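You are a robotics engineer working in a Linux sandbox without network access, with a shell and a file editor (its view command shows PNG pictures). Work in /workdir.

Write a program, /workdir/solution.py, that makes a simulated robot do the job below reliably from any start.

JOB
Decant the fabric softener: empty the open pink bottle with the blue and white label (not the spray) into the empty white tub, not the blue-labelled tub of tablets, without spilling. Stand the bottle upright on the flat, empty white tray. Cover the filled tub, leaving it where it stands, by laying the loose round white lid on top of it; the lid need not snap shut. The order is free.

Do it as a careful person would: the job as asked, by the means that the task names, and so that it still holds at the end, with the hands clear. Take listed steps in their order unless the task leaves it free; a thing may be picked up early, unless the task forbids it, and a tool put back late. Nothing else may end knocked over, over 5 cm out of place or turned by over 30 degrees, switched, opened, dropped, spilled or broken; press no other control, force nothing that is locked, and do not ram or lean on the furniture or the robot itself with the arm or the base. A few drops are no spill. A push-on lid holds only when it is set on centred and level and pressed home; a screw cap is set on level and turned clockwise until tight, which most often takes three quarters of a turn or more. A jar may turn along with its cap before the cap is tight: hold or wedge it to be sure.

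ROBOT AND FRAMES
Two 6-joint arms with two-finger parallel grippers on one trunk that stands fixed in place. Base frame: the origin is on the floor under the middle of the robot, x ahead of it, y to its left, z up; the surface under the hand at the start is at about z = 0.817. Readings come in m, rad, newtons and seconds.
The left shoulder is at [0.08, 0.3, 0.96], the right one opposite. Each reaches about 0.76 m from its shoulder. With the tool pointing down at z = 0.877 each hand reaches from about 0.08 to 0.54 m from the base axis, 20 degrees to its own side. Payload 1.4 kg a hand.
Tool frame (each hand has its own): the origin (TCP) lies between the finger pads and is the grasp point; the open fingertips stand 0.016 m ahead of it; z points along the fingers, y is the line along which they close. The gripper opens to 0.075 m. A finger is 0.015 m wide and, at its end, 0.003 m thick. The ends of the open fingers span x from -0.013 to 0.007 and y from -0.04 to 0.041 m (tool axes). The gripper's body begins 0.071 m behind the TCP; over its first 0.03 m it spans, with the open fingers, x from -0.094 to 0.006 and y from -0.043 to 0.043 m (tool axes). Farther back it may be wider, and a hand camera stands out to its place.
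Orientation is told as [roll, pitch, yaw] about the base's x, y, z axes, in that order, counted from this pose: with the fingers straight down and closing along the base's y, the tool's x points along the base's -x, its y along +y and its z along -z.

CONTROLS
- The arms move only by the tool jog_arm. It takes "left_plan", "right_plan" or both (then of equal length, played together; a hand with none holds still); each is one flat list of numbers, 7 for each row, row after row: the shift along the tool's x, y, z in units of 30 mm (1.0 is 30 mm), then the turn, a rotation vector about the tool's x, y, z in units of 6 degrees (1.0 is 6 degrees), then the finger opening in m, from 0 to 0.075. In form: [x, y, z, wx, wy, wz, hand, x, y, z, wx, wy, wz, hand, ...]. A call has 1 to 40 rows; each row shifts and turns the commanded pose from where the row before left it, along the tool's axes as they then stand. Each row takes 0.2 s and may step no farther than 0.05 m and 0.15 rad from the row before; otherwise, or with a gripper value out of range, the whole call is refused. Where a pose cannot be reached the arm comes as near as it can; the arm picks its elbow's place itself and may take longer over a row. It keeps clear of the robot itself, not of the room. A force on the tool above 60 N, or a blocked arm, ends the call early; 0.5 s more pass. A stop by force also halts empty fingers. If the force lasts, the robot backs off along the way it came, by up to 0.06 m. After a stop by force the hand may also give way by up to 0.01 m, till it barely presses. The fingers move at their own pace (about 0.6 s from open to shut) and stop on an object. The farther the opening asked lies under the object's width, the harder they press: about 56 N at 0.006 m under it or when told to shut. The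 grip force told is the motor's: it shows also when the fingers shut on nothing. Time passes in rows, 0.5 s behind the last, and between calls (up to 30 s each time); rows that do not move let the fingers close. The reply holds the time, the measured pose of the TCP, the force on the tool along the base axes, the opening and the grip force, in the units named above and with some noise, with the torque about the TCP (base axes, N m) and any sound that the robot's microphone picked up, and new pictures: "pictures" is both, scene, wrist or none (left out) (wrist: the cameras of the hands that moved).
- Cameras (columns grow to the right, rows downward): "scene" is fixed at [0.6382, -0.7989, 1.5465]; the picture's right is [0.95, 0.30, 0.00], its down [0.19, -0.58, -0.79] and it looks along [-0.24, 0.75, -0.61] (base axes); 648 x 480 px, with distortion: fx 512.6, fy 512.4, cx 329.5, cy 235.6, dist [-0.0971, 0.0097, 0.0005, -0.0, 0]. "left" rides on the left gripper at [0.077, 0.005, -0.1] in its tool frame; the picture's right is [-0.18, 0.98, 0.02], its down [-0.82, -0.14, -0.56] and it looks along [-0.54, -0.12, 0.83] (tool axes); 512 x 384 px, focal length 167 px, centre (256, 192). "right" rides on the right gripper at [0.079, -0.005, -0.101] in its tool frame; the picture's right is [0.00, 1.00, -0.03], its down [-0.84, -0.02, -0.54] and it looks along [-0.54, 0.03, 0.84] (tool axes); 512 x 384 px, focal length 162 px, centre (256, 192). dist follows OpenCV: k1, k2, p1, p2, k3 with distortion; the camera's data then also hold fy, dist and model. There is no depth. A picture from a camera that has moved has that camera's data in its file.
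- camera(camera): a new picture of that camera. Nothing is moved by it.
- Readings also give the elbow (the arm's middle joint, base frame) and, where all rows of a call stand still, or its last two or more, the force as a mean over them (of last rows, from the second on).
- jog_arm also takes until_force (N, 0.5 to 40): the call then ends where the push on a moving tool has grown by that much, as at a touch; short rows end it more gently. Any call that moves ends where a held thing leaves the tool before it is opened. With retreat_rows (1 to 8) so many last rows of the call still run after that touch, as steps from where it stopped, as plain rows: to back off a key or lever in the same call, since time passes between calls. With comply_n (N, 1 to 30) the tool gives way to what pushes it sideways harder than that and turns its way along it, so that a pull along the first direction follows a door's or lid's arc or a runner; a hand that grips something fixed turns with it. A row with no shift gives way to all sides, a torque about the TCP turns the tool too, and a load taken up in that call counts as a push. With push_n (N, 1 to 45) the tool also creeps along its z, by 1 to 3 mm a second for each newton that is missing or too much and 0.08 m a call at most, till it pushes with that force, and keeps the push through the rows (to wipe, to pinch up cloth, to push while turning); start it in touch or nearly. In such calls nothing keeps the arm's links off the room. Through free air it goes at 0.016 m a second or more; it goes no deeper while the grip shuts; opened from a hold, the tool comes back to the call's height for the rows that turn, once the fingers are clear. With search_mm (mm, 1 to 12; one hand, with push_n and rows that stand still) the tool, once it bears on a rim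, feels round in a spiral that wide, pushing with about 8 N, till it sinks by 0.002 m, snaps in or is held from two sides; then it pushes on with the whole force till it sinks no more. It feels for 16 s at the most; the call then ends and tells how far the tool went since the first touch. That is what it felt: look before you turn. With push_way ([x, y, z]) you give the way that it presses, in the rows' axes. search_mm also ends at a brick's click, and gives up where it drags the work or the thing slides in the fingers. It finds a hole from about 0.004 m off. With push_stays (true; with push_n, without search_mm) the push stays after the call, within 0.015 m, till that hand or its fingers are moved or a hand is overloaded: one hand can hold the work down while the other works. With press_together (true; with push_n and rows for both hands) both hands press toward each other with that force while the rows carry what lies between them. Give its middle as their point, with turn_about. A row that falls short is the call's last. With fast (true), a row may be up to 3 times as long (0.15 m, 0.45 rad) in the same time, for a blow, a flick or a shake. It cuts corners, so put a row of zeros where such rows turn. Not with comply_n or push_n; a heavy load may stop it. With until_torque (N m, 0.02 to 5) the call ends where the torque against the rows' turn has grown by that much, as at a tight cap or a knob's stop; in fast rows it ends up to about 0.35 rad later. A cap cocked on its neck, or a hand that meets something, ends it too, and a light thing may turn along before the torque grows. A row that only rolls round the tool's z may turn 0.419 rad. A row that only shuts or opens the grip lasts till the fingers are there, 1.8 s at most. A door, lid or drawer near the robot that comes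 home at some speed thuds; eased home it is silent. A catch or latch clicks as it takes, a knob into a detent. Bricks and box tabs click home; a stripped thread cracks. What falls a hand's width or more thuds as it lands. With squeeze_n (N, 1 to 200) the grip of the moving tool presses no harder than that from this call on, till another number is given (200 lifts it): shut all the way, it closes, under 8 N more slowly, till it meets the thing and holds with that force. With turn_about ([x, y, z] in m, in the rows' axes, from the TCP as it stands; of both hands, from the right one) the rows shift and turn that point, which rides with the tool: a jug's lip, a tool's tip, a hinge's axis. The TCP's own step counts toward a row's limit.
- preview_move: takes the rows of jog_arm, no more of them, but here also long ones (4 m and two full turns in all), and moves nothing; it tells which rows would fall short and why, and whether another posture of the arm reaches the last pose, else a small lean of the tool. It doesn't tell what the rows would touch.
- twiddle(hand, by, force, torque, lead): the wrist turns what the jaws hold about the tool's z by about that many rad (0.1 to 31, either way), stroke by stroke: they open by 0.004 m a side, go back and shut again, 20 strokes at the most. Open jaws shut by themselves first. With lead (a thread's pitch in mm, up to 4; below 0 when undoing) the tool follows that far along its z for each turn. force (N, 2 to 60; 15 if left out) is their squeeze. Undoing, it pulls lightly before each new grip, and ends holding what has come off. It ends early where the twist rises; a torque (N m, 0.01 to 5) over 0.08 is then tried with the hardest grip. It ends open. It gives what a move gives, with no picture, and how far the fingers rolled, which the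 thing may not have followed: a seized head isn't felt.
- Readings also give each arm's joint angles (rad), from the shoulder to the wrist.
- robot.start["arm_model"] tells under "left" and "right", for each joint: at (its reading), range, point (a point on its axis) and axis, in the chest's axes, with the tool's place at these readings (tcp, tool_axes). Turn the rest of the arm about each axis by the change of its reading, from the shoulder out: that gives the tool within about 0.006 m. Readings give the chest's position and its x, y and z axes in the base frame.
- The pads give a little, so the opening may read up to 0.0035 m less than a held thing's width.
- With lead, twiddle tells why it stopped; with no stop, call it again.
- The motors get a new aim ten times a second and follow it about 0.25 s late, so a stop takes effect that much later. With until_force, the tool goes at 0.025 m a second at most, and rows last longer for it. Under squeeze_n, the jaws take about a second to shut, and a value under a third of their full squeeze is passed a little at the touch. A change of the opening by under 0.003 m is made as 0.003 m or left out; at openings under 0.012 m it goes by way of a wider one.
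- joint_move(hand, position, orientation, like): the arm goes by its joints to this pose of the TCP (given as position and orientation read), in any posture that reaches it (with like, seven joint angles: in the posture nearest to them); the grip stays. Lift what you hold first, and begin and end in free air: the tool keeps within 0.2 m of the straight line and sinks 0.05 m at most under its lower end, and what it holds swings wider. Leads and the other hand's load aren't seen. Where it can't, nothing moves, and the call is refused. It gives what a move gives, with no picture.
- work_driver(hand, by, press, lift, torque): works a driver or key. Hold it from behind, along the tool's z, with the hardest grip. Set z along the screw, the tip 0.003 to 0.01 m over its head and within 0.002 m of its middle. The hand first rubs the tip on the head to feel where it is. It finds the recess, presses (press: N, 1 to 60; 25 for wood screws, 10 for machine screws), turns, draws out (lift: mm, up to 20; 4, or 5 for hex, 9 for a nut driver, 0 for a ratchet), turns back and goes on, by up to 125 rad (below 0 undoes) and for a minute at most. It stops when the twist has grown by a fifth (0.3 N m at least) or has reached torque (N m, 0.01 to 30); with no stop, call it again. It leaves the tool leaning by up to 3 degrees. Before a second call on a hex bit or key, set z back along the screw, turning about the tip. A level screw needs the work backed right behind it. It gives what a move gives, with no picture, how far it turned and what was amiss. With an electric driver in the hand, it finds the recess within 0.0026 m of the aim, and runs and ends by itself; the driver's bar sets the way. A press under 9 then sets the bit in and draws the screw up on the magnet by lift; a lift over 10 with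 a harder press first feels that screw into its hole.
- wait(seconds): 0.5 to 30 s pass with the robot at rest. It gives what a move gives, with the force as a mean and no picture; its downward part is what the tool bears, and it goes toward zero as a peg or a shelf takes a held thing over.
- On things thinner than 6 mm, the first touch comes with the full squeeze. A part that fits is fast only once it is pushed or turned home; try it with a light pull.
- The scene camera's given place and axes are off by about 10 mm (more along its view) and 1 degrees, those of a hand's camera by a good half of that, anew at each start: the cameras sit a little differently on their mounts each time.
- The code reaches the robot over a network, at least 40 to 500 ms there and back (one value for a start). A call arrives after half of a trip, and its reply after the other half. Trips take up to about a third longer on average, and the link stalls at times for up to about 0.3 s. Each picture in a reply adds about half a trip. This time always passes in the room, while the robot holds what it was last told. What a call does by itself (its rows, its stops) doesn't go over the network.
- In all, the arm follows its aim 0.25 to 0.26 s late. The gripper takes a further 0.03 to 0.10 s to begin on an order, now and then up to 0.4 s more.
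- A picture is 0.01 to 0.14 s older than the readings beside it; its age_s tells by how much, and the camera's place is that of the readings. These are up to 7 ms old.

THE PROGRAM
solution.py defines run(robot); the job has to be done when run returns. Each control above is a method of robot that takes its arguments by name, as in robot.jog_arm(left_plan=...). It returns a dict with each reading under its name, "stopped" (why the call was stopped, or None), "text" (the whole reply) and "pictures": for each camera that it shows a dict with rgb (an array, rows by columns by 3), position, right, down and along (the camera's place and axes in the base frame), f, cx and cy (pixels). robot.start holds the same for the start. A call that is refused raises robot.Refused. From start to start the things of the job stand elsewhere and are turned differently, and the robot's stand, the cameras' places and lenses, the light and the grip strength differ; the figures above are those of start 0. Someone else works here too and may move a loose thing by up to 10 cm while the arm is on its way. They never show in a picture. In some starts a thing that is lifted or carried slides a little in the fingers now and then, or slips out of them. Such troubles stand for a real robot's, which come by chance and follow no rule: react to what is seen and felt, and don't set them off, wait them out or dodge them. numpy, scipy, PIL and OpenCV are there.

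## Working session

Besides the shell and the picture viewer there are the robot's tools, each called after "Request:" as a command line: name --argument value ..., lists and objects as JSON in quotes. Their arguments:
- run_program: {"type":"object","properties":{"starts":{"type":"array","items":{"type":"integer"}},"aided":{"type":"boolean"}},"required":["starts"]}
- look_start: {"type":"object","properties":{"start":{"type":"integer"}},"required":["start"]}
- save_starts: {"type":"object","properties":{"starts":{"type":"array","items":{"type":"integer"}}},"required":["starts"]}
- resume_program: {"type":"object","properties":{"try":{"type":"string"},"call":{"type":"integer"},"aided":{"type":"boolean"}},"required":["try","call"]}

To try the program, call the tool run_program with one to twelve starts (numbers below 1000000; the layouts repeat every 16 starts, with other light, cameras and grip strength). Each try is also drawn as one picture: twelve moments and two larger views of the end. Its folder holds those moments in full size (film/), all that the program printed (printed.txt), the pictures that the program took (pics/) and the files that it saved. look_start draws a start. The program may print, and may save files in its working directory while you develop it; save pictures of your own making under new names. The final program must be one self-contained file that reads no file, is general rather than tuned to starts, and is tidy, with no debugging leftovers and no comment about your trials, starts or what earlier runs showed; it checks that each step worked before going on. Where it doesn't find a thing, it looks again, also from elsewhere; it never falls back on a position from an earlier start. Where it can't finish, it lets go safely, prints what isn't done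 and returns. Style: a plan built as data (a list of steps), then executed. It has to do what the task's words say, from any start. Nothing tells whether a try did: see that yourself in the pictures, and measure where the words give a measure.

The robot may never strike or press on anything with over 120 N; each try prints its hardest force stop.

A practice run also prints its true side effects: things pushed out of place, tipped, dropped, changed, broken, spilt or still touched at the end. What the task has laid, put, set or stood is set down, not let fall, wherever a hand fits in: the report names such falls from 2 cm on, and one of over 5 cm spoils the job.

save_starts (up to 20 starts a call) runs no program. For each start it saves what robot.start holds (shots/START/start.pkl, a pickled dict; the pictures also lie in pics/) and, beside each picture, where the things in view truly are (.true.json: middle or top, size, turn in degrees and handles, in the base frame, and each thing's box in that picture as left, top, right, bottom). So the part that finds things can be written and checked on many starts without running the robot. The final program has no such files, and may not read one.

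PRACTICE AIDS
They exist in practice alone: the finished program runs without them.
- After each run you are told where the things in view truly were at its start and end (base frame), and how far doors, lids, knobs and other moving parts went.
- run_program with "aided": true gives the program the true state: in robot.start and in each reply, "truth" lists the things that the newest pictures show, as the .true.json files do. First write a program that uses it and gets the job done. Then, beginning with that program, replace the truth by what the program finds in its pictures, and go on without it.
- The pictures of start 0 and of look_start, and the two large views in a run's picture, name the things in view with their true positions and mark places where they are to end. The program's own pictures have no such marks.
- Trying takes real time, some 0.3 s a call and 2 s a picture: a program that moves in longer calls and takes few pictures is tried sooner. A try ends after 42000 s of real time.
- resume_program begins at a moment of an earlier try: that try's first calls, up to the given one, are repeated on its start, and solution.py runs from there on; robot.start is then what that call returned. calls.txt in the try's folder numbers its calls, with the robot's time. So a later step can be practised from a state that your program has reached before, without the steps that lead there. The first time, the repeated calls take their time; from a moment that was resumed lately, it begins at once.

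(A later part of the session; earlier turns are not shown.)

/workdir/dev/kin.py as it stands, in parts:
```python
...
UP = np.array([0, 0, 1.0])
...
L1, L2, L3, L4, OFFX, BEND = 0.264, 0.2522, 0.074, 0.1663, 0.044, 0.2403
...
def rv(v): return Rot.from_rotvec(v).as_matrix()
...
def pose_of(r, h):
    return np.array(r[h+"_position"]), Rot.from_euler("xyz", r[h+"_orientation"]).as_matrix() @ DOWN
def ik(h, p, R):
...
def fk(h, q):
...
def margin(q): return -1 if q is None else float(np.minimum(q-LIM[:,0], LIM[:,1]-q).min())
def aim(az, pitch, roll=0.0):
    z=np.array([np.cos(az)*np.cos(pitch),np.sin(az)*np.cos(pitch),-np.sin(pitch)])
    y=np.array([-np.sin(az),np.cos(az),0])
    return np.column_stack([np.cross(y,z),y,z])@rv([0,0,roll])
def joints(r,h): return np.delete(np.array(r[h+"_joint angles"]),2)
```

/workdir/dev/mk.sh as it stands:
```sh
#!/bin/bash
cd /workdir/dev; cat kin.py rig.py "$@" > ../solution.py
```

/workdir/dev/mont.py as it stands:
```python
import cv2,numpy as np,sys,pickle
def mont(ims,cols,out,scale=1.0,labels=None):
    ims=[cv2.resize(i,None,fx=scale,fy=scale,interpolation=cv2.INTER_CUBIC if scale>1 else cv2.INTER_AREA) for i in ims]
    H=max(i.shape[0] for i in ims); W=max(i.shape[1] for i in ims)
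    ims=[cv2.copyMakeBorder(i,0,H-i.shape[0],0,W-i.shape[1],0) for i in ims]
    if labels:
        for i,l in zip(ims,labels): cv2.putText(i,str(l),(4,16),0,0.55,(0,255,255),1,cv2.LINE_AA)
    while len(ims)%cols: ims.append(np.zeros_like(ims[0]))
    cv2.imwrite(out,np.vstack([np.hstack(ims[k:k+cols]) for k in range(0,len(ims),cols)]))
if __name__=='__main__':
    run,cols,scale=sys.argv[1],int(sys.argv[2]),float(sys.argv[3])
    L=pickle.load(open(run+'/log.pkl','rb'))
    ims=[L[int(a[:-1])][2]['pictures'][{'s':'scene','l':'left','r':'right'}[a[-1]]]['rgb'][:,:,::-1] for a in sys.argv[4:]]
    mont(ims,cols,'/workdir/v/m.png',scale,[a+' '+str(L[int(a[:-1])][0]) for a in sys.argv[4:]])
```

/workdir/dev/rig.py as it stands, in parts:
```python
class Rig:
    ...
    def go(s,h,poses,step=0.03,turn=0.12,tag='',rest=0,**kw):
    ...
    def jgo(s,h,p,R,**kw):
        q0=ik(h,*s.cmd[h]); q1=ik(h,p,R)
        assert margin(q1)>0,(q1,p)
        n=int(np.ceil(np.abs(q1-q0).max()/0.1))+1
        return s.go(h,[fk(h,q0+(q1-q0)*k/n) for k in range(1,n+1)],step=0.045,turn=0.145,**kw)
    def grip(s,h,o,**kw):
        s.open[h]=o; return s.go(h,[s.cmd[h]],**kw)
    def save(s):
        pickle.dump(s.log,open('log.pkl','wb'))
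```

View /workdir/v/m.png

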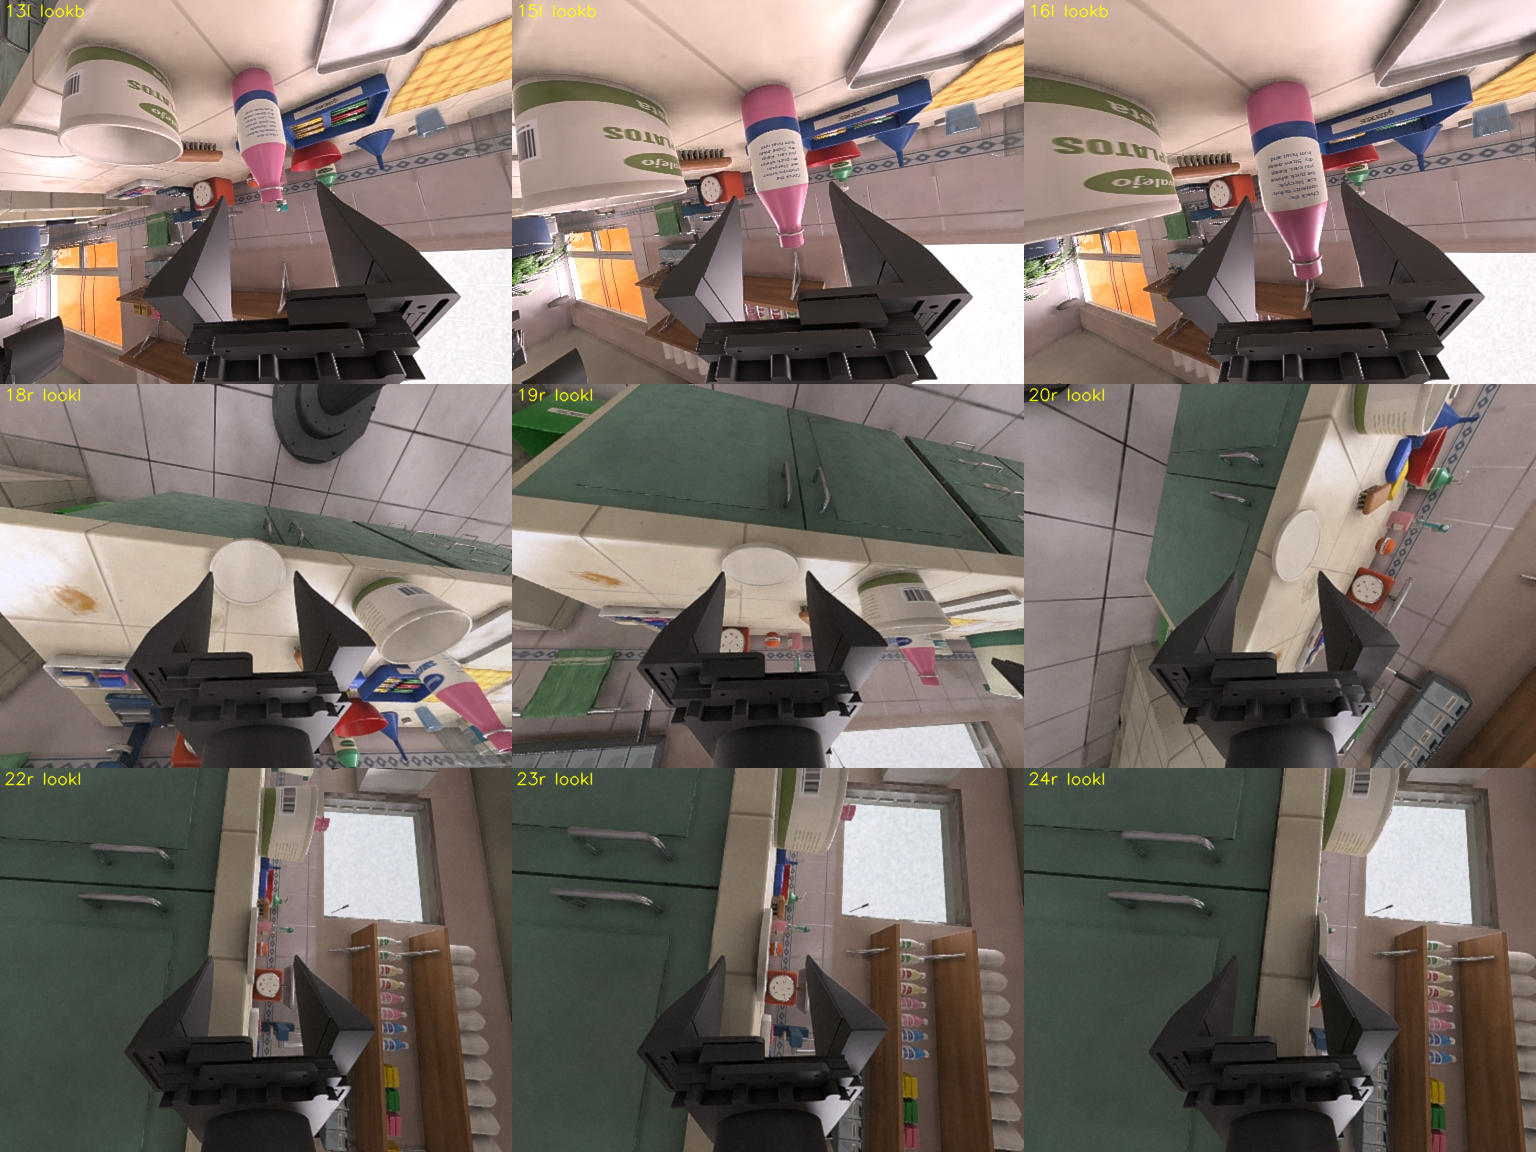

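```bash
cd /workdir/dev && python3 -c "
from mont import *
L=pickle.load(open('../runs/003_start0/log.pkl','rb'))
P=lambda i,c:L[i][2]['pictures'][c]['rgb'][:,:,::-1]
a=np.rot90(P(24,'right')[135:255,270:330]); b=np.rot90(P(23,'right')[125:245,220:280]); c=P(19,'right')[150:210,190:310][::-1,::-1]; d=np.rot90(P(26,'right')[125:245,205:265])
mont([cv2.convertScaleAbs(np.ascontiguousarray(x),alpha=1.4) for x in (a,b,c,d)],2,'../v/m.png',6)
mont([P(23,'scene'),P(16,'scene')],2,'../v/m2.png',1)
"
```

```text
(no output)
```

View /workdir/v/m.png

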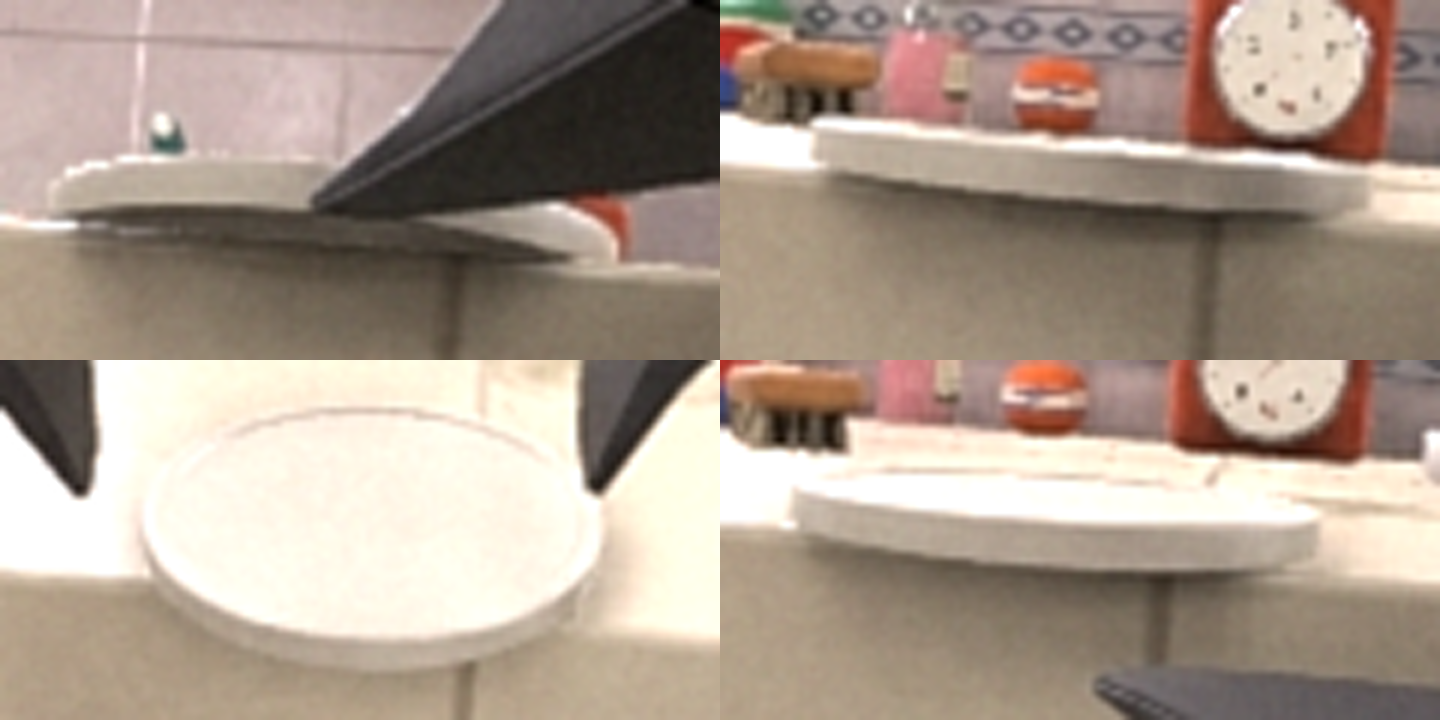

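View /workdir/v/m2.png

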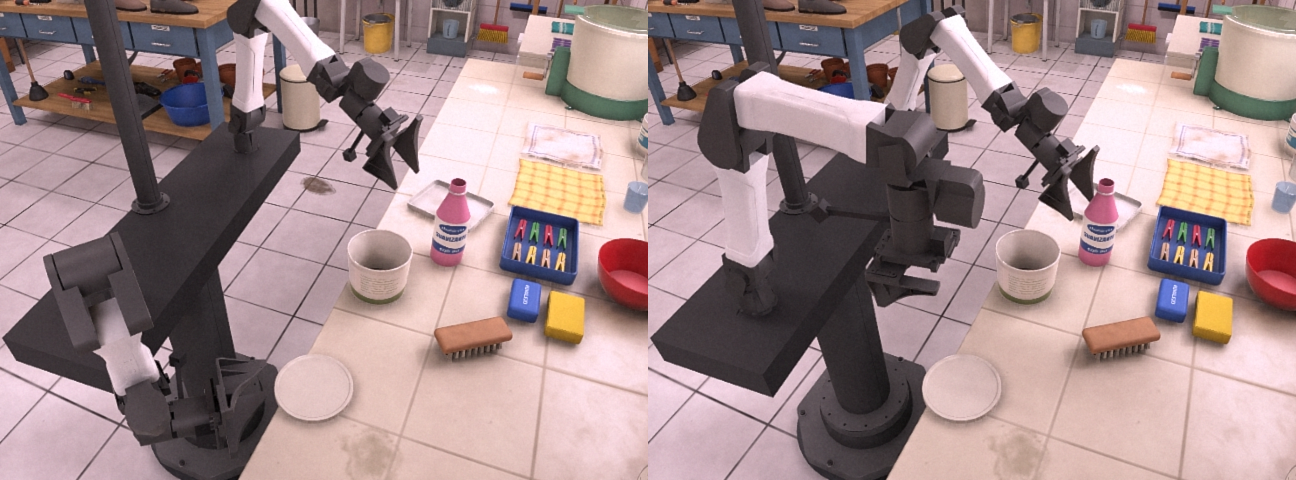

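```bash
cd /workdir/dev && cat > viz.py <<'EOF'
from kin import *
from mont import *
def proj(c,P):
    P=np.asarray(P,float)-c['position']; x=P@c['right'];y=P@c['down'];z=np.maximum(P@c['along'],1e-3)
    x=x/z;y=y/z
    if c.get('dist') is not None:
        k1,k2,p1,p2,k3=c['dist']; r=x*x+y*y; g=1+r*(k1+r*(k2+r*k3))
        x,y=x*g+2*p1*x*y+p2*(r+2*x*x),y*g+p1*(r+2*y*y)+2*p2*x*y
    return np.stack([c['cx']+c['f']*x,c['cy']+c.get('fy',c['f'])*y],-1)
A=np.linspace(0,2*np.pi,49)
def circ(c,r,z): return np.stack([c[0]+r*np.cos(A),c[1]+r*np.sin(A),z+0*A],-1)
def draw(im,uv,col,s=1):
    cv2.polylines(im,[np.clip(uv*s*16,-1e5,1e5).astype(np.int32)],False,col,1,cv2.LINE_AA,4)
def overlay(c,T,s=1):
    im=cv2.resize(c['rgb'][:,:,::-1],None,fx=s,fy=s,interpolation=cv2.INTER_CUBIC)
    for n,rs in [('pink softener bottle',(0.0335,0.015)),('soap paste tub',(0.052,0.061)),('lid',(0.065,0.065))]:
        t=T[n]
        for r,z in zip(rs,t['foot_top_z']): draw(im,proj(c,circ(t['centre'],r,z)),(0,255,0),s)
    t=T['enamel soap tray']; P=np.array([[1,1,0],[1,-1,0],[-1,-1,0],[-1,1,0],[1,1,0]])*[0.085,0.07,0]@rv([0,0,np.radians(t['yaw'])]).T+t['centre']+[0,0,0.008]
    draw(im,proj(c,P),(0,255,0),s)
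    return im
EOF
python3 -c "
from viz import *
L=pickle.load(open('../runs/003_start0/log.pkl','rb'))
T={t['name']:t for t in L[0][2]['truth']}
ims=[]
for i,h in [(13,'left'),(16,'left'),(18,'right'),(23,'right')]:
    c=L[i][2]['pictures'][h]; im=overlay(c,T,1.4)
    p,R=pose_of(L[i][2],h)
    for y in (-0.0375,0.0375): draw(im,proj(c,p+np.array([[-0.094,y,-0.071],[-0.013,y,0.0],[0,y,0.016],[0.007,y,0],[0.006,y,-0.071]])@R.T),(0,0,255),1.4)
    ims.append(im)
mont(ims,2,'../v/m.png',1)
"
```

```text
(no output)
```

View /workdir/v/m.png

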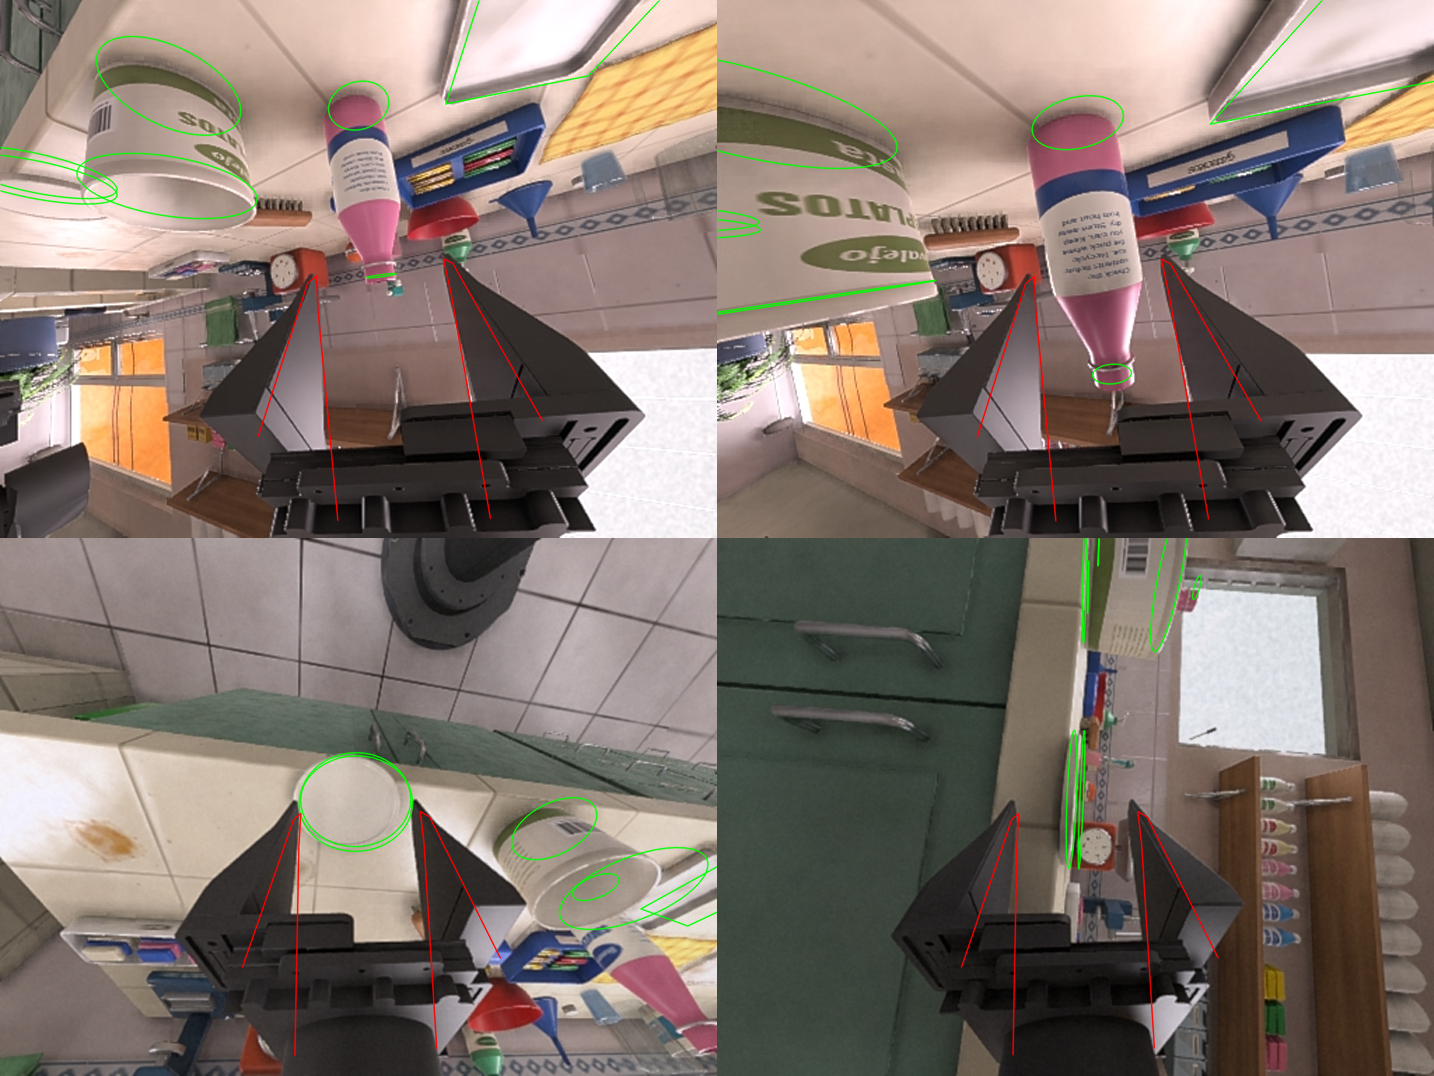

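```bash
cd /workdir/dev && cat > lay.py <<'EOF'
import json,numpy as np
def truth(i):
    T={}
    for c in ['scene','left','right']:
        for t in json.load(open(f'/workdir/shots/{i%16}/pics/000_{c}.true.json'))['things']: T[t['name']]=t
    return T
NB,NT,NY,NL='pink softener bottle','soap paste tub','enamel soap tray','lid'
EOF
cat > s1.py <<'EOF'
from kin import *
from lay import *
rad=np.radians
np.set_printoptions(precision=2,suppress=True,linewidth=200)
def pourpose(mouth,tilt,beta,gam,phi,h):
    d=np.array([np.cos(beta),np.sin(beta),0])
    R=rv(np.cross(UP,d)*tilt)@aim(beta+gam,phi)
    u=R@[-np.cos(phi),0,-np.sin(phi)]
    return mouth-(0.188-h)*u,R
for i in [0,1,2,5,9,10,14]:
    T=truth(i); t=np.array(T[NT]['centre']); top=T[NT]['foot_top_z'][1]
    a0=np.arctan2(t[1]-0.3,t[0]-0.06)
    for phi in (15,25):
      for tilt in (110,125,140):
        res=[]
        for b in range(-180,180,10):
            for g in range(-180,180,10):
                p,R=pourpose(np.array([t[0],t[1],top+0.045]),rad(tilt),a0+rad(b),rad(g),rad(phi),0.1)
                q=ik('left',p,R); m=margin(q)
                if m>0.03: res.append((min(m,q[2]-BEND),b,g,q))
        res.sort(key=lambda x:-x[0])
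        print(i,phi,tilt,len(res),[(round(float(r[0]),2),r[1],r[2],r[3]) for r in res if r[1]<0][:1])
EOF
python3 s1.py
```

```text
0 15 110 124 [(0.68, -70, 40, array([ 0.82,  0.88,  0.92,  0.86,  2.39, -1.34]))]
0 15 125 50 [(0.5, -70, 40, array([ 0.87,  0.98,  0.78,  0.94,  2.61, -1.44]))]
0 15 140 12 [(0.31, -80, 30, array([ 0.89,  1.12,  0.55,  1.06,  2.76, -1.67]))]
0 25 110 122 [(0.53, -80, 40, array([ 0.83,  0.86,  1.06,  0.61,  2.47, -1.53]))]
0 25 125 36 [(0.31, -70, 50, array([ 0.88,  0.87,  1.2 ,  0.26,  2.79, -1.71]))]
0 25 140 16 [(0.21, -90, 20, array([ 0.89,  1.16,  0.56,  0.93,  2.89, -1.85]))]
1 15 110 88 [(0.41, -60, 70, array([ 0.75,  1.2 ,  0.7 ,  0.09,  2.57, -1.65]))]
1 15 125 14 [(0.13, -110, 110, array([ 0.48,  1.48,  0.77, -1.15,  1.16, -1.93]))]
1 15 140 0 []
1 25 110 76 [(0.38, -130, 100, array([ 0.48,  1.47,  0.69, -0.92,  1.14, -1.68]))]
1 25 125 10 [(0.2, -130, 100, array([ 0.48,  1.61,  0.45, -0.92,  1.06, -1.86]))]
1 25 140 0 []
2 15 110 108 [(0.43, -70, 60, array([ 0.67,  1.05,  0.81,  0.29,  2.41, -1.63]))]
2 15 125 26 [(0.25, -120, 110, array([ 0.38,  1.43,  0.8 , -1.2 ,  0.97, -1.81]))]
2 15 140 4 [(0.07, -110, 120, array([ 0.38,  1.57,  0.57, -1.26,  0.94, -1.99]))]
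2 25 110 100 [(0.46, -140, 100, array([ 0.39,  1.41,  0.76, -0.97,  0.94, -1.6 ]))]
2 25 125 24 [(0.28, -140, 100, array([ 0.38,  1.55,  0.52, -1.  ,  0.88, -1.75]))]
2 25 140 2 [(0.06, -120, 110, array([ 0.41,  1.56,  0.6 , -1.23,  1.05, -2.  ]))]
5 15 110 24 [(0.2, -100, 100, array([ 0.71,  1.54,  0.45, -0.67,  1.53, -1.86]))]
5 15 125 0 []
5 15 140 0 []
5 25 110 0 []
5 25 125 0 []
5 25 140 0 []
9 15 110 118 [(0.61, -70, 40, array([ 0.67,  0.91,  0.85,  0.9 ,  2.38, -1.34]))]
9 15 125 48 [(0.45, -70, 40, array([ 0.72,  1.02,  0.69,  0.99,  2.61, -1.44]))]
9 15 140 14 [(0.28, -70, 40, array([ 0.76,  1.1 ,  0.61,  0.98,  2.83, -1.6 ]))]
9 25 110 120 [(0.53, -80, 40, array([ 0.68,  0.88,  1.  ,  0.64,  2.47, -1.53]))]
9 25 125 30 [(0.31, -70, 50, array([ 0.73,  0.89,  1.15,  0.29,  2.79, -1.72]))]
9 25 140 14 [(0.17, -80, 30, array([ 0.75,  1.2 ,  0.51,  0.94,  2.93, -1.75]))]
10 15 110 46 [(0.25, -110, 100, array([ 0.66,  1.51,  0.52, -0.71,  1.32, -1.81]))]
10 15 125 0 []
10 15 140 0 []
10 25 110 24 [(0.18, -100, 100, array([ 0.75,  1.57,  0.43, -0.73,  1.74, -1.88]))]
10 25 125 0 []
10 25 140 0 []
14 15 110 92 [(0.44, -120, 110, array([ 0.63,  1.49,  0.68, -1.07,  1.09, -1.61]))]
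14 15 125 18 [(0.23, -120, 110, array([ 0.62,  1.59,  0.47, -1.02,  0.98, -1.81]))]
14 15 140 0 []
14 25 110 82 [(0.42, -120, 110, array([ 0.68,  1.49,  0.71, -1.09,  1.31, -1.63]))]
14 25 125 14 [(0.2, -130, 100, array([ 0.65,  1.5 ,  0.59, -0.96,  1.06, -1.86]))]
14 25 140 0 []
```

```bash
cd /workdir/dev && cat > e2.py <<'EOF'
NB,NT,NY,NL='pink softener bottle','soap paste tub','enamel soap tray','lid'
rad=np.radians
def pourpose(t,top,tilt,beta,gam,phi,h):
    d=np.array([np.cos(beta),np.sin(beta),0])
    Q=rv(np.cross(UP,d)*tilt); R=Q@aim(beta+gam,phi)
    deg=np.degrees(tilt)
    lip=np.array([t[0],t[1],top+np.interp(deg,[0,45,70,90,140],[0.14,0.085,0.055,0.04,0.05])])-d*np.interp(deg,[0,45,90,140],[0.11,0.022,0.018,0.0])
    return lip-Q@(0.015*d+(0.188-h)*UP),R
def run(robot):
    g=Rig(robot)
    try:
        b=np.array(g.T[NB]['centre']); z0=g.T['lid']['foot_top_z'][0]; t=np.array(g.T[NT]['centre']); y=np.array(g.T[NY]['centre'])
        g.jgo('right',np.array([0.25,-0.45,0.95]),aim(rad(-30),rad(80)))
        az=np.arctan2(b[1]-0.3,b[0]-0.06); phi=rad(20); h=0.10
        R=aim(az,phi); G=np.array([b[0],b[1],z0+h])
        g.jgo('left',G-0.12*R[:,2]+[0,0,0.02],R,tag='pre',pictures='both')
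        g.go('left',[(G-0.06*R[:,2],R)],tag='pre2',pictures='wrist')
        g.go('left',[(G+0.005*R[:,2],R)],step=0.008,tag='in',pictures='wrist'); print(g.T[NB])
        g.grip('left',0.0,squeeze_n=30,rest=3,pictures='both'); print(g.T[NB])
        g.go('left',[(G+[0,0,0.06],R)],step=0.01,tag='lift',rest=2,pictures='both'); print(g.T[NB])
        a0=np.arctan2(t[1]-0.3,t[0]-0.06); P=lambda k:pourpose(t,z0+0.097,rad(k),a0+rad(-80),rad(30),phi,h)
        g.go('left',[P(0)],step=0.015,tag='near',pictures='both'); print(g.T[NB])
        prev=0
        for k in [45,60,70,80,85,90,95,100,105,110,115,120,130]:
            r=g.go('left',[P(j) for j in np.arange(prev+2.5,k+0.1,2.5)],tag='tilt%d'%k,rest=2,pictures='both'); print(g.T[NB]); prev=k
            print([l for l in r['text'].split('\n') if not l.startswith(('right','chest','time','left_pos','left_ori','left_el','left j','left_j','left_op'))])
        print(g.T[NT])
        g.go('left',[P(j) for j in range(125,-1,-5)],tag='back',pictures='both'); print(g.T[NB])
        R=aim(np.arctan2(y[1]-0.3,y[0]-0.06),phi); Y=np.array([y[0],y[1],z0+h])
        g.go('left',[(Y+[0,0,0.05],R)],tag='over',pictures='both'); print(g.T[NB])
        for dz in (0.02,0.015,0.01,0.005,0,-0.005):
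            g.go('left',[(Y+[0,0,dz],R)],step=0.005,rest=2,tag='down',pictures='wrist'); print(g.T[NB])
        g.grip('left',0.075,pictures='wrist');print(g.T[NB])
        g.go('left',[(Y-0.08*R[:,2],R)],step=0.01,tag='out',pictures='both'); print(g.T[NB])
    finally: g.save()
EOF
./mk.sh e2.py
```

```text
(no output)
```

Request:
run_program --starts '[0]' --aided true

```text
start 0: the program ran to its end; ended at 76 s after 30 calls; force stops 0; side effects: enamel tray was pushed out of place; picture: runs/004_start0/film.png
truly, at the start (base frame, m): pink softener bottle middle [0.628, 0.057, 0.911], turned 9.0 degrees; soap paste tub middle [0.509, -0.071, 0.866], turned 144.0 degrees; enamel soap tray middle [0.615, 0.24, 0.825], turned 156.0 degrees; lid middle [0.465, -0.332, 0.822], turned 175.0 degrees; scrub brush middle [0.701, -0.168, 0.836], turned -150.0 degrees; jaw of peg tray one middle [0.774, 0.192, 0.826], turned to -0.0 degrees (shut 0.0, open 17.0); red clothes peg middle [0.783, 0.188, 0.826], turned -98.0 degrees; jaw of peg tray two middle [0.766, 0.101, 0.826], turned to -0.0 degrees (shut 0.0, open 17.0); jaw of peg tray three middle [0.804, 0.189, 0.826], turned to -0.0 degrees (shut 0.0, open 17.0); beige clothes peg middle [0.776, 0.099, 0.826], turned -93.0 degrees; green clothes peg middle [0.813, 0.186, 0.826], turned -95.0 degrees; tablet drawer middle [0.698, 0.516, 0.646], slid to 0.0 (shut 0.0, open 0.368); wad of soap ends middle [0.762, -0.559, 0.839], turned -95.0 degrees
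truly, at the end (base frame, m): pink softener bottle middle [0.62, 0.229, 0.911], turned 15.0 degrees; soap paste tub middle [0.509, -0.071, 0.866], turned 144.0 degrees; enamel soap tray middle [0.634, 0.334, 0.825], turned 164.0 degrees; lid middle [0.465, -0.332, 0.822], turned 175.0 degrees; jaw of peg tray one middle [0.774, 0.192, 0.826], turned to -0.0 degrees (shut 0.0, open 17.0); red clothes peg middle [0.783, 0.188, 0.826], turned -98.0 degrees; jaw of peg tray two middle [0.766, 0.101, 0.826], turned to -0.0 degrees (shut 0.0, open 17.0); jaw of peg tray three middle [0.804, 0.189, 0.826], turned to -0.0 degrees (shut 0.0, open 17.0); beige clothes peg middle [0.776, 0.099, 0.826], turned -93.0 degrees; green clothes peg middle [0.813, 0.186, 0.826], turned -95.0 degrees; jaw of peg tray four middle [0.797, 0.099, 0.826], turned to -0.0 degrees (shut 0.0, open 17.0); peg tray middle [0.819, 0.14, 0.834], turned -95.0 degrees; jaw of peg tray five middle [0.834, 0.186, 0.826], turned to -0.0 degrees (shut 0.0, open 17.0); yellow clothes peg middle [0.806, 0.096, 0.826], turned -97.0 degrees; red clothes peg middle [0.843, 0.184, 0.826], turned -92.0 degrees; jaw of peg tray six middle [0.826, 0.097, 0.826], turned to -0.0 degrees (shut 0.0, open 17.0)
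truly, parts that move: jaw of peg tray one turns from 0 (shut) to 17 (open) degrees: -0 at the start, -0 to -0 on the way, -0 at the end; jaw of peg tray two turns from 0 (shut) to 17 (open) degrees: -0 at the start, -0 to -0 on the way, -0 at the end; jaw of peg tray three turns from 0 (shut) to 17 (open) degrees: -0 at the start, -0 to -0 on the way, -0 at the end; tablet drawer slides from 0 (shut) to 368 (open) mm: 0 at the start, 0 to 0 on the way, 0 at the end; jaw of peg tray four turns from 0 (shut) to 17 (open) degrees: -0 at the start, -0 to -0 on the way, -0 at the end; jaw of peg tray six turns from 0 (shut) to 17 (open) degrees: -0 at the start, -0 to -0 on the way, -0 at the end; jaw of peg tray five turns from 0 (shut) to 17 (open) degrees: -0 at the start, -0 to -0 on the way, -0 at the end
, 'tilt': 14, 'foot_top_z': [0.831, 1.036]}
22 over left t 59.5 p [0.6196 0.2311 0.9226] err [  4.6  -8.9 -44.4] [-10.2   2.   -2.1] F [0.1, -0.2, 1.4] op 0.0636 26.0
{'name': 'pink softener bottle', 'centre': [0.614, 0.228, 0.914], 'size': [0.067, 0.067, 0.188], 'yaw': 23.0, 'tilt': 11, 'foot_top_z': [0.814, 1.013]}
23 down left t 62.5 p [0.6262 0.231  0.9214] err [ 11.2  -9.  -15.6] [-10.2  -1.2  -1.6] F [-0.4, 0.0, 5.3] op 0.0636 26.5
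{'name': 'pink softener bottle', 'centre': [0.621, 0.229, 0.914], 'size': [0.067, 0.067, 0.188], 'yaw': 24.0, 'tilt': 10, 'foot_top_z': [0.814, 1.014]}
24 down left t 64.1 p [0.6273 0.2301 0.921 ] err [ 12.3  -9.9 -11. ] [-10.1  -2.3  -1.6] F [-0.9, -0.3, 4.7] op 0.0636 26.6
{'name': 'pink softener bottle', 'centre': [0.622, 0.229, 0.914], 'size': [0.067, 0.067, 0.188], 'yaw': 25.0, 'tilt': 10, 'foot_top_z': [0.814, 1.014]}
25 down left t 65.9 p [0.6288 0.2301 0.921 ] err [13.8 -9.9 -6. ] [-10.2  -3.1  -1.6] F [-1.7, 0.8, 6.9] op 0.0636 26.5
{'name': 'pink softener bottle', 'centre': [0.623, 0.229, 0.914], 'size': [0.067, 0.067, 0.188], 'yaw': 25.0, 'tilt': 10, 'foot_top_z': [0.813, 1.014]}
26 down left t 67.7 p [0.6301 0.2297 0.9207] err [ 15.1 -10.3  -1.3] [-10.2  -4.   -1.6] F [-0.5, 0.3, 6.3] op 0.0636 26.1
{'name': 'pink softener bottle', 'centre': [0.625, 0.229, 0.914], 'size': [0.067, 0.067, 0.188], 'yaw': 25.0, 'tilt': 10, 'foot_top_z': [0.813, 1.014]}
27 down left t 69.5 p [0.6324 0.229  0.9205] err [ 17.4 -11.    3.5] [-10.3  -5.   -1.8] F [-2.1, 0.8, 8.1] op 0.0636 25.6
{'name': 'pink softener bottle', 'centre': [0.627, 0.229, 0.914], 'size': [0.067, 0.067, 0.188], 'yaw': 26.0, 'tilt': 10, 'foot_top_z': [0.813, 1.014]}
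28 down left t 71.3 p [0.6341 0.2281 0.9204] err [ 19.1 -11.9   8.4] [-10.3  -5.9  -1.7] F [-1.2, 0.9, 7.6] op 0.0636 25.7
{'name': 'pink softener bottle', 'centre': [0.628, 0.228, 0.914], 'size': [0.067, 0.067, 0.188], 'yaw': 26.0, 'tilt': 10, 'foot_top_z': [0.813, 1.014]}
29  left t 72.7 p [0.6168 0.231  0.875 ] err [  1.8  -9.  -37. ] [-9.6  2.2 -0.4] F [-0.1, 0.3, 3.5] op 0.0749 0.1
{'name': 'pink softener bottle', 'centre': [0.622, 0.23, 0.912], 'size': [0.067, 0.067, 0.188], 'yaw': 19.0, 'tilt': 4, 'foot_top_z': [0.815, 1.01]}
30 out left t 75.5 p [0.5397 0.2438 0.8916] err [ -0.6  -4.3 -52.8] [-9.   4.9  0.2] F [3.7, -1.3, -2.0] op 0.0745 0.0
{'name': 'pink softener bottle', 'centre': [0.62, 0.229, 0.911], 'size': [0.067, 0.067, 0.188], 'yaw': 15.0, 'tilt': 0, 'foot_top_z': [0.817, 1.005]}
```

```bash
cd /workdir && cat > dev/sh.py <<'EOF'
import pickle,sys,numpy as np
from kin import *
L=pickle.load(open(sys.argv[1]+'/log.pkl','rb')); nm=sys.argv[2]
a,b=(int(sys.argv[3]),int(sys.argv[4])) if len(sys.argv)>3 else (1,len(L))
for i in range(a,min(b,len(L))):
    tag,kw,r,cmd=L[i]
    if 'left_position' not in r: continue
    h='left' if 'left_plan' in kw else 'right'
    p,R=pose_of(r,h); t=[x for x in r.get('truth',[]) if nm in x['name']]
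    ex=[l for l in r['text'].split('\n') if not l.startswith(('right_','left_','chest','time','left joints','right joints'))]
    print(i,tag,h[0],p.round(3),((p-cmd[h][0])*1000).round(),np.degrees(Rot.from_matrix(R@cmd[h][1].T).as_rotvec()).round(),'F',r[h+'_ft_force'],'op',r[h+'_opening'],(t[0]['centre'],t[0]['tilt']) if t else '',*ex)
EOF
python3 dev/sh.py runs/004_start0 bottle 1 23; python3 dev/mont.py runs/004_start0 4 0.75 4l 5l 6l 9l 11l 13l 15l 17l 19l 20l 21l 22l
```

```text
1 jog_arm r [ 0.251 -0.45   0.95 ] [ 1.  0. -0.] [-0.  0. -0.] F [1.8, -0.9, -0.3] op 0.0749 ([0.628, 0.057, 0.911], 0)
2 pre l [0.525 0.103 0.973] [ 1.  2. -5.] [0. 1. 0.] F [7.3, -2.2, -1.2] op 0.0749 ([0.628, 0.057, 0.911], 0)
3 pre2 l [0.574 0.082 0.936] [-2.  2. -1.] [-0.  0.  0.] F [-5.9, 2.3, 0.0] op 0.0749 ([0.628, 0.057, 0.911], 0)
4 in l [0.632 0.056 0.92 ] [-0.  1.  5.] [-0. -0.  0.] F [-6.5, 3.3, 1.3] op 0.0749 ([0.628, 0.057, 0.911], 0)
5 jog_arm l [0.633 0.055 0.922] [ 0. -0.  7.] [-0. -1.  0.] F [-2.2, 0.2, 0.1] op 0.0644 ([0.629, 0.059, 0.911], 0)
6 lift l [0.617 0.062 0.934] [-11.   5. -43.] [ 2.  6. -0.] F [0.6, 0.8, -4.7] op 0.0644 ([0.612, 0.066, 0.922], 4)
7 near l [0.569 0.04  0.952] [ -2.   2. -14.] [2. 2. 1.] F [-3.1, 0.2, -3.3] op 0.0644 ([0.569, 0.042, 0.941], 2)
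8 tilt45 l [0.548 0.016 0.924] [ -8.   5. -23.] [1. 4. 1.] F [5.4, -1.9, -1.9] op 0.0644 ([0.551, 0.025, 0.918], 41)
9 tilt60 l [0.552 0.023 0.933] [ -9.   3. -17.] [1. 4. 0.] F [-4.2, 2.9, -4.1] op 0.0644 ([0.555, 0.031, 0.929], 54)
10 tilt70 l [0.554 0.024 0.941] [ -8.   1. -12.] [-0.  3.  0.] F [-0.6, 1.4, -2.5] op 0.0644 ([0.557, 0.032, 0.939], 64)
11 tilt80 l [0.554 0.024 0.948] [ -8.   1. -13.] [-1.  3.  0.] F [-6.4, 5.4, -4.8] op 0.0644 ([0.558, 0.032, 0.947], 73)
12 tilt85 l [0.555 0.023 0.952] [ -7.   0. -13.] [-1.  3.  0.] F [-3.6, 3.8, -3.2] op 0.0644 ([0.558, 0.03, 0.953], 78)
13 tilt90 l [0.555 0.021 0.954] [ -6.  -0. -15.] [-1.  3. -0.] F [-2.7, 2.2, -2.3] op 0.0644 ([0.559, 0.028, 0.955], 83)
14 tilt95 l [0.554 0.017 0.963] [ -5.  -1. -15.] [-1.  3.  0.] F [-8.1, 8.3, -4.8] op 0.0644 ([0.558, 0.024, 0.965], 88)
15 tilt100 l [0.554 0.013 0.974] [ -4.  -1. -12.] [-1.  2. -0.] F [-4.0, 6.1, -3.7] op 0.0644 ([0.557, 0.02, 0.976], 93)
16 tilt105 l [0.553 0.01  0.987] [-2. -1. -7.] [-1.  2.  0.] F [-4.8, 6.6, -2.9] op 0.064 ([0.556, 0.015, 0.99], 99)
17 tilt110 l [0.553 0.005 0.991] [  0.  -1. -11.] [-0.  1. -0.] F [3.1, -2.9, -0.1] op 0.064 ([0.556, 0.01, 0.994], 105)
18 tilt115 l [0.55  0.002 1.008] [ 1.  1. -2.] [-1.  1.  0.] F [-1.6, 3.0, -0.1] op 0.064 ([0.553, 0.006, 1.012], 110)
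19 tilt120 l [ 0.546 -0.003  1.017] [-1.  2. -0.] [-1.  0.  0.] F [-1.6, 1.6, 0.4] op 0.064 ([0.548, 0.001, 1.021], 114)
20 tilt130 l [ 0.546 -0.003  1.017] [  6.  15. -13.] [-10.   5.   0.] F [-2.2, 2.4, 0.1] op 0.064 ([0.548, 0.001, 1.021], 114) left hand out of reach, approached as far as the arm can: row 1 (row 1: the arm can't take that pose from this posture; short by 0.006 m and 0.035 rad)
21 back l [0.572 0.04  0.944] [  1.   3. -22.] [-8.  4.  0.] F [8.2, 0.7, 0.5] op 0.064 ([0.573, 0.041, 0.933], 14)
22 over l [0.62  0.231 0.923] [  5.  -9. -44.] [-10.   2.  -2.] F [0.1, -0.2, 1.4] op 0.0636 ([0.614, 0.228, 0.914], 11)
```

View /workdir/v/m.png

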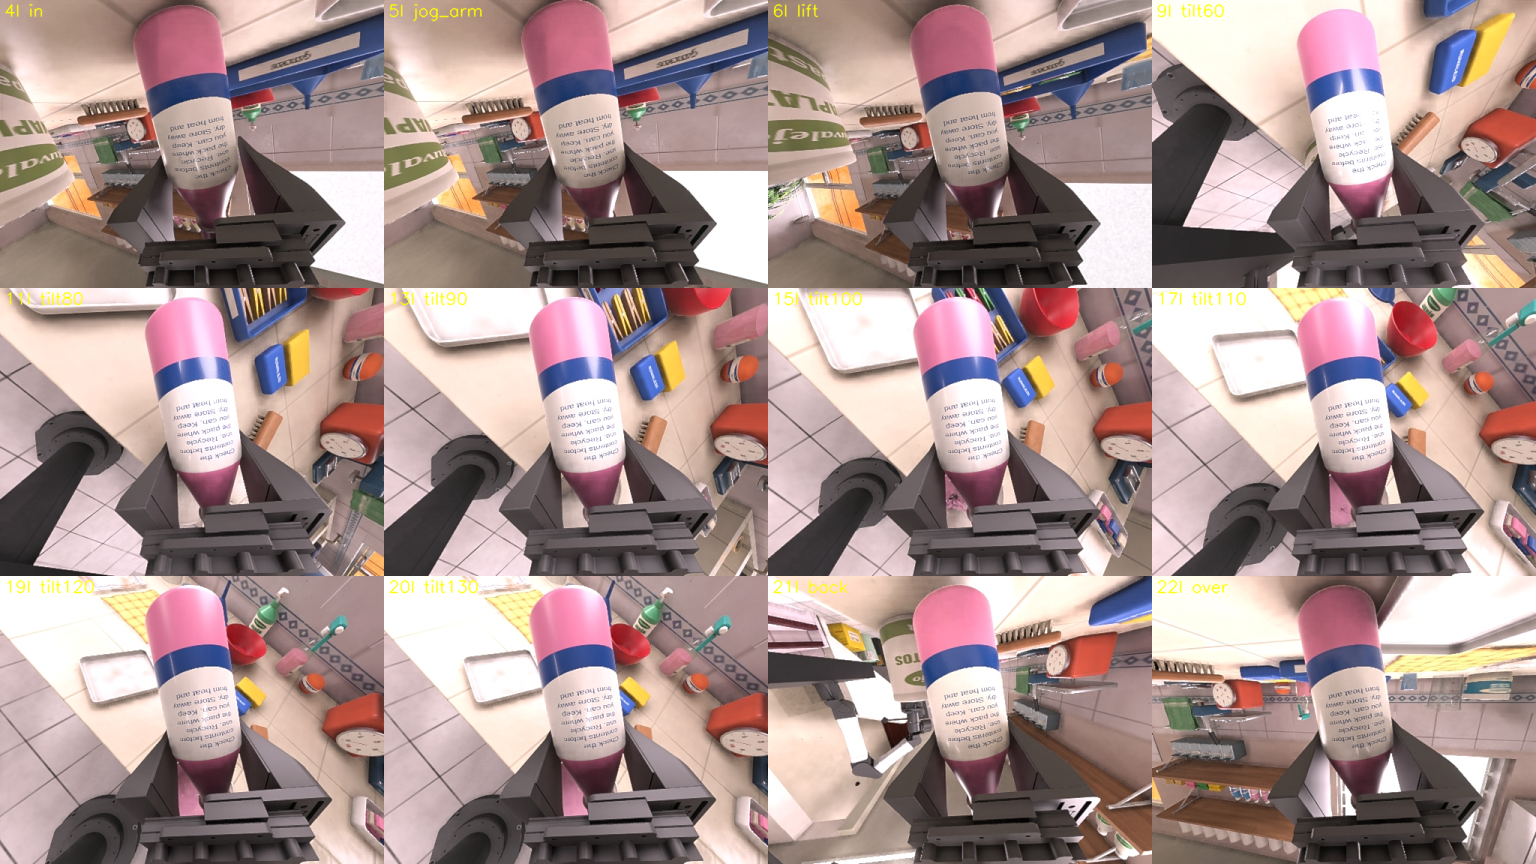

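```bash
cd /workdir/dev && cat > sq.py <<'EOF'
import pickle,sys,numpy as np
from kin import *
np.set_printoptions(precision=2,suppress=True,linewidth=200)
L=pickle.load(open(sys.argv[1]+'/log.pkl','rb'))
a,b=int(sys.argv[2]),int(sys.argv[3])
for i in range(a,min(b,len(L))):
    tag,kw,r,cmd=L[i]
    if 'left_position' not in r: continue
    h='left' if 'left_plan' in kw or kw.get('hand')=='left' or 'seconds' in kw else 'right'
    q=ik(h,*cmd[h]); m=joints(r,h)
    print(i,tag,r['time'],len(kw.get(h+'_plan',[]))//7,q,None if q is None else np.degrees(m-q).round(1),r.get(h+'_mean force'),r[h+'_moment'],((fk(h,m)[0]-pose_of(r,h)[0])*1000).round(0))
EOF
python3 sq.py ../runs/004_start0 1 23; cd ..; python3 - <<'EOF'
import sys; sys.path.insert(0,'dev')
from mont import *
L=pickle.load(open('runs/004_start0/log.pkl','rb'))
I=[8,13,14,15,16,17,18,19,20,30]
mont([L[i][2]['pictures']['scene']['rgb'][160:320,325:475,::-1] for i in I],5,'v/m.png',2,[L[i][0] for i in I])
EOF
```

```text
1 jog_arm 2.3 8 [-0.66 -0.1   2.03  1.05  1.55 -0.13] [ 0.4  0.1 -0.  -0.1  0.3  0.3] None [-0.02, 0.04, -0.02] [ 0.  0. -0.]
2 pre 6.3 16 [ 0.4   0.19  2.1  -0.38  1.57 -0.  ] [-0.2  0.6 -0.2  0.3  0.   0.2] None [-0.01, 0.04, -0.05] [-0.  0. -1.]
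3 pre2 8.1 3 [ 0.4   0.46  1.91 -0.46  1.57 -0.  ] [-0.2 -0.4  0.5  0.3  0.   0.2] None [0.05, 0.09, -0.04] [0. 0. 0.]
4 in 10.9 9 [ 0.4   0.71  1.61 -0.4   1.57  0.  ] [-0.1 -0.6  0.5 -0.5  0.   0.2] None [-0.01, -0.07, 0.0] [-0. -0. -1.]
5 jog_arm 13.1 4 [ 0.4   0.71  1.61 -0.4   1.57  0.  ] [-0.1 -0.6  0.1 -0.2 -0.1  0.2] [-3.78, 1.78, 1.05] [-0.04, -0.06, 0.03] [-0.  1. -1.]
6 lift 16.0 9 [ 0.4   0.59  1.54 -0.21  1.57 -0.  ] [-0.1  2.2  1.6  2.3 -0.2  0.2] [0.76, 0.21, -5.93] [-0.04, -0.06, 0.01] [ 0.  0. -0.]
7 near 19.2 10 [ 0.23  0.93  0.85  0.78  0.42 -0.95] [0.2 0.6 0.5 1.  2.3 0.3] None [0.09, -0.06, 0.06] [ 0.  1. -0.]
8 tilt45 24.4 20 [ 0.49  0.84  0.85  0.94  1.22 -1.21] [-0.3  2.   0.2  1.8 -0.6  0.6] [4.27, -1.33, -3.14] [-0.12, 0.14, 0.02] [ 0.  0. -0.]
9 tilt60 27.2 8 [ 0.56  0.85  0.82  0.98  1.48 -1.28] [-0.1  1.2  0.2  1.8 -1.2  0.9] [-6.57, 4.65, -5.13] [-0.2, 0.05, 0.01] [ 0. -0.  0.]
10 tilt70 29.5 6 [ 0.6   0.86  0.81  0.99  1.65 -1.32] [-0.1  0.6  0.4  1.8 -1.7  0.9] [-0.16, 0.78, -2.37] [-0.16, 0.13, 0.03] [-0.  0. -0.]
11 tilt80 31.9 6 [ 0.65  0.89  0.77  1.01  1.83 -1.36] [-0.1  0.2  1.1  1.  -1.9  1.3] [-6.43, 6.14, -4.59] [-0.16, 0.03, -0.01] [0. 0. 1.]
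12 tilt85 33.9 4 [ 0.68  0.9   0.76  1.02  1.92 -1.38] [-0.2  0.2  0.8  1.2 -2.2  1.1] [-3.04, 2.59, -3.28] [-0.16, 0.12, 0.03] [0. 0. 0.]
13 tilt90 35.8 4 [ 0.7   0.92  0.75  1.02  2.01 -1.4 ] [-0.2  0.6  0.4  1.3 -2.4  1.1] [-1.95, 1.82, -2.85] [-0.13, 0.07, 0.02] [0. 0. 0.]
14 tilt95 37.8 4 [ 0.73  0.94  0.7   1.05  2.09 -1.41] [-0.1  1.1 -0.3  1.5 -2.2  1.1] [-7.28, 8.02, -4.62] [-0.15, 0.05, -0.04] [ 0.  0. -0.]
15 tilt100 39.7 4 [ 0.75  0.97  0.64  1.09  2.18 -1.43] [-0.1  0.5  0.5  0.9 -2.3  1. ] [-6.3, 7.77, -4.38] [-0.18, 0.06, 0.0] [-0.  0. -1.]
16 tilt105 41.7 4 [ 0.78  1.01  0.58  1.12  2.27 -1.44] [-0.2  0.5 -0.7  1.3 -1.8  1. ] [-6.92, 8.52, -3.94] [-0.12, 0.06, 0.0] [0. 1. 1.]
17 tilt110 44.1 4 [ 0.8   1.06  0.51  1.16  2.36 -1.46] [-0.1  1.2 -0.7  0.7 -1.1  0.3] [0.31, 0.21, -1.04] [-0.05, 0.08, 0.0] [-0. -0.  0.]
18 tilt115 46.1 4 [ 0.82  1.11  0.42  1.21  2.44 -1.48] [-0.2  1.8 -4.   2.5 -0.9  0.6] [-2.9, 3.6, -1.47] [-0.09, -0.02, -0.02] [-0. -0.  1.]
19 tilt120 48.0 4 None None [-2.97, 3.25, -0.31] [-0.11, 0.06, -0.01] [0. 0. 1.]
20 tilt130 49.4 6 None None None [-0.1, 0.03, 0.01] [0. 0. 1.]
21 back 55.7 26 [ 0.23  0.93  0.85  0.78  0.42 -0.95] [ -1.8  -0.7  12.6 -21.   -7.7  12.3] None [0.02, 0.02, -0.02] [ 0.  0. -0.]
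22 over 59.5 13 [ 0.11  0.4   1.88 -0.36  1.57  0.  ] [-2.   6.4  1.7 -7.5 -7.3  8.3] None [-0.09, 0.01, -0.1] [ 0.  0. -0.]
```

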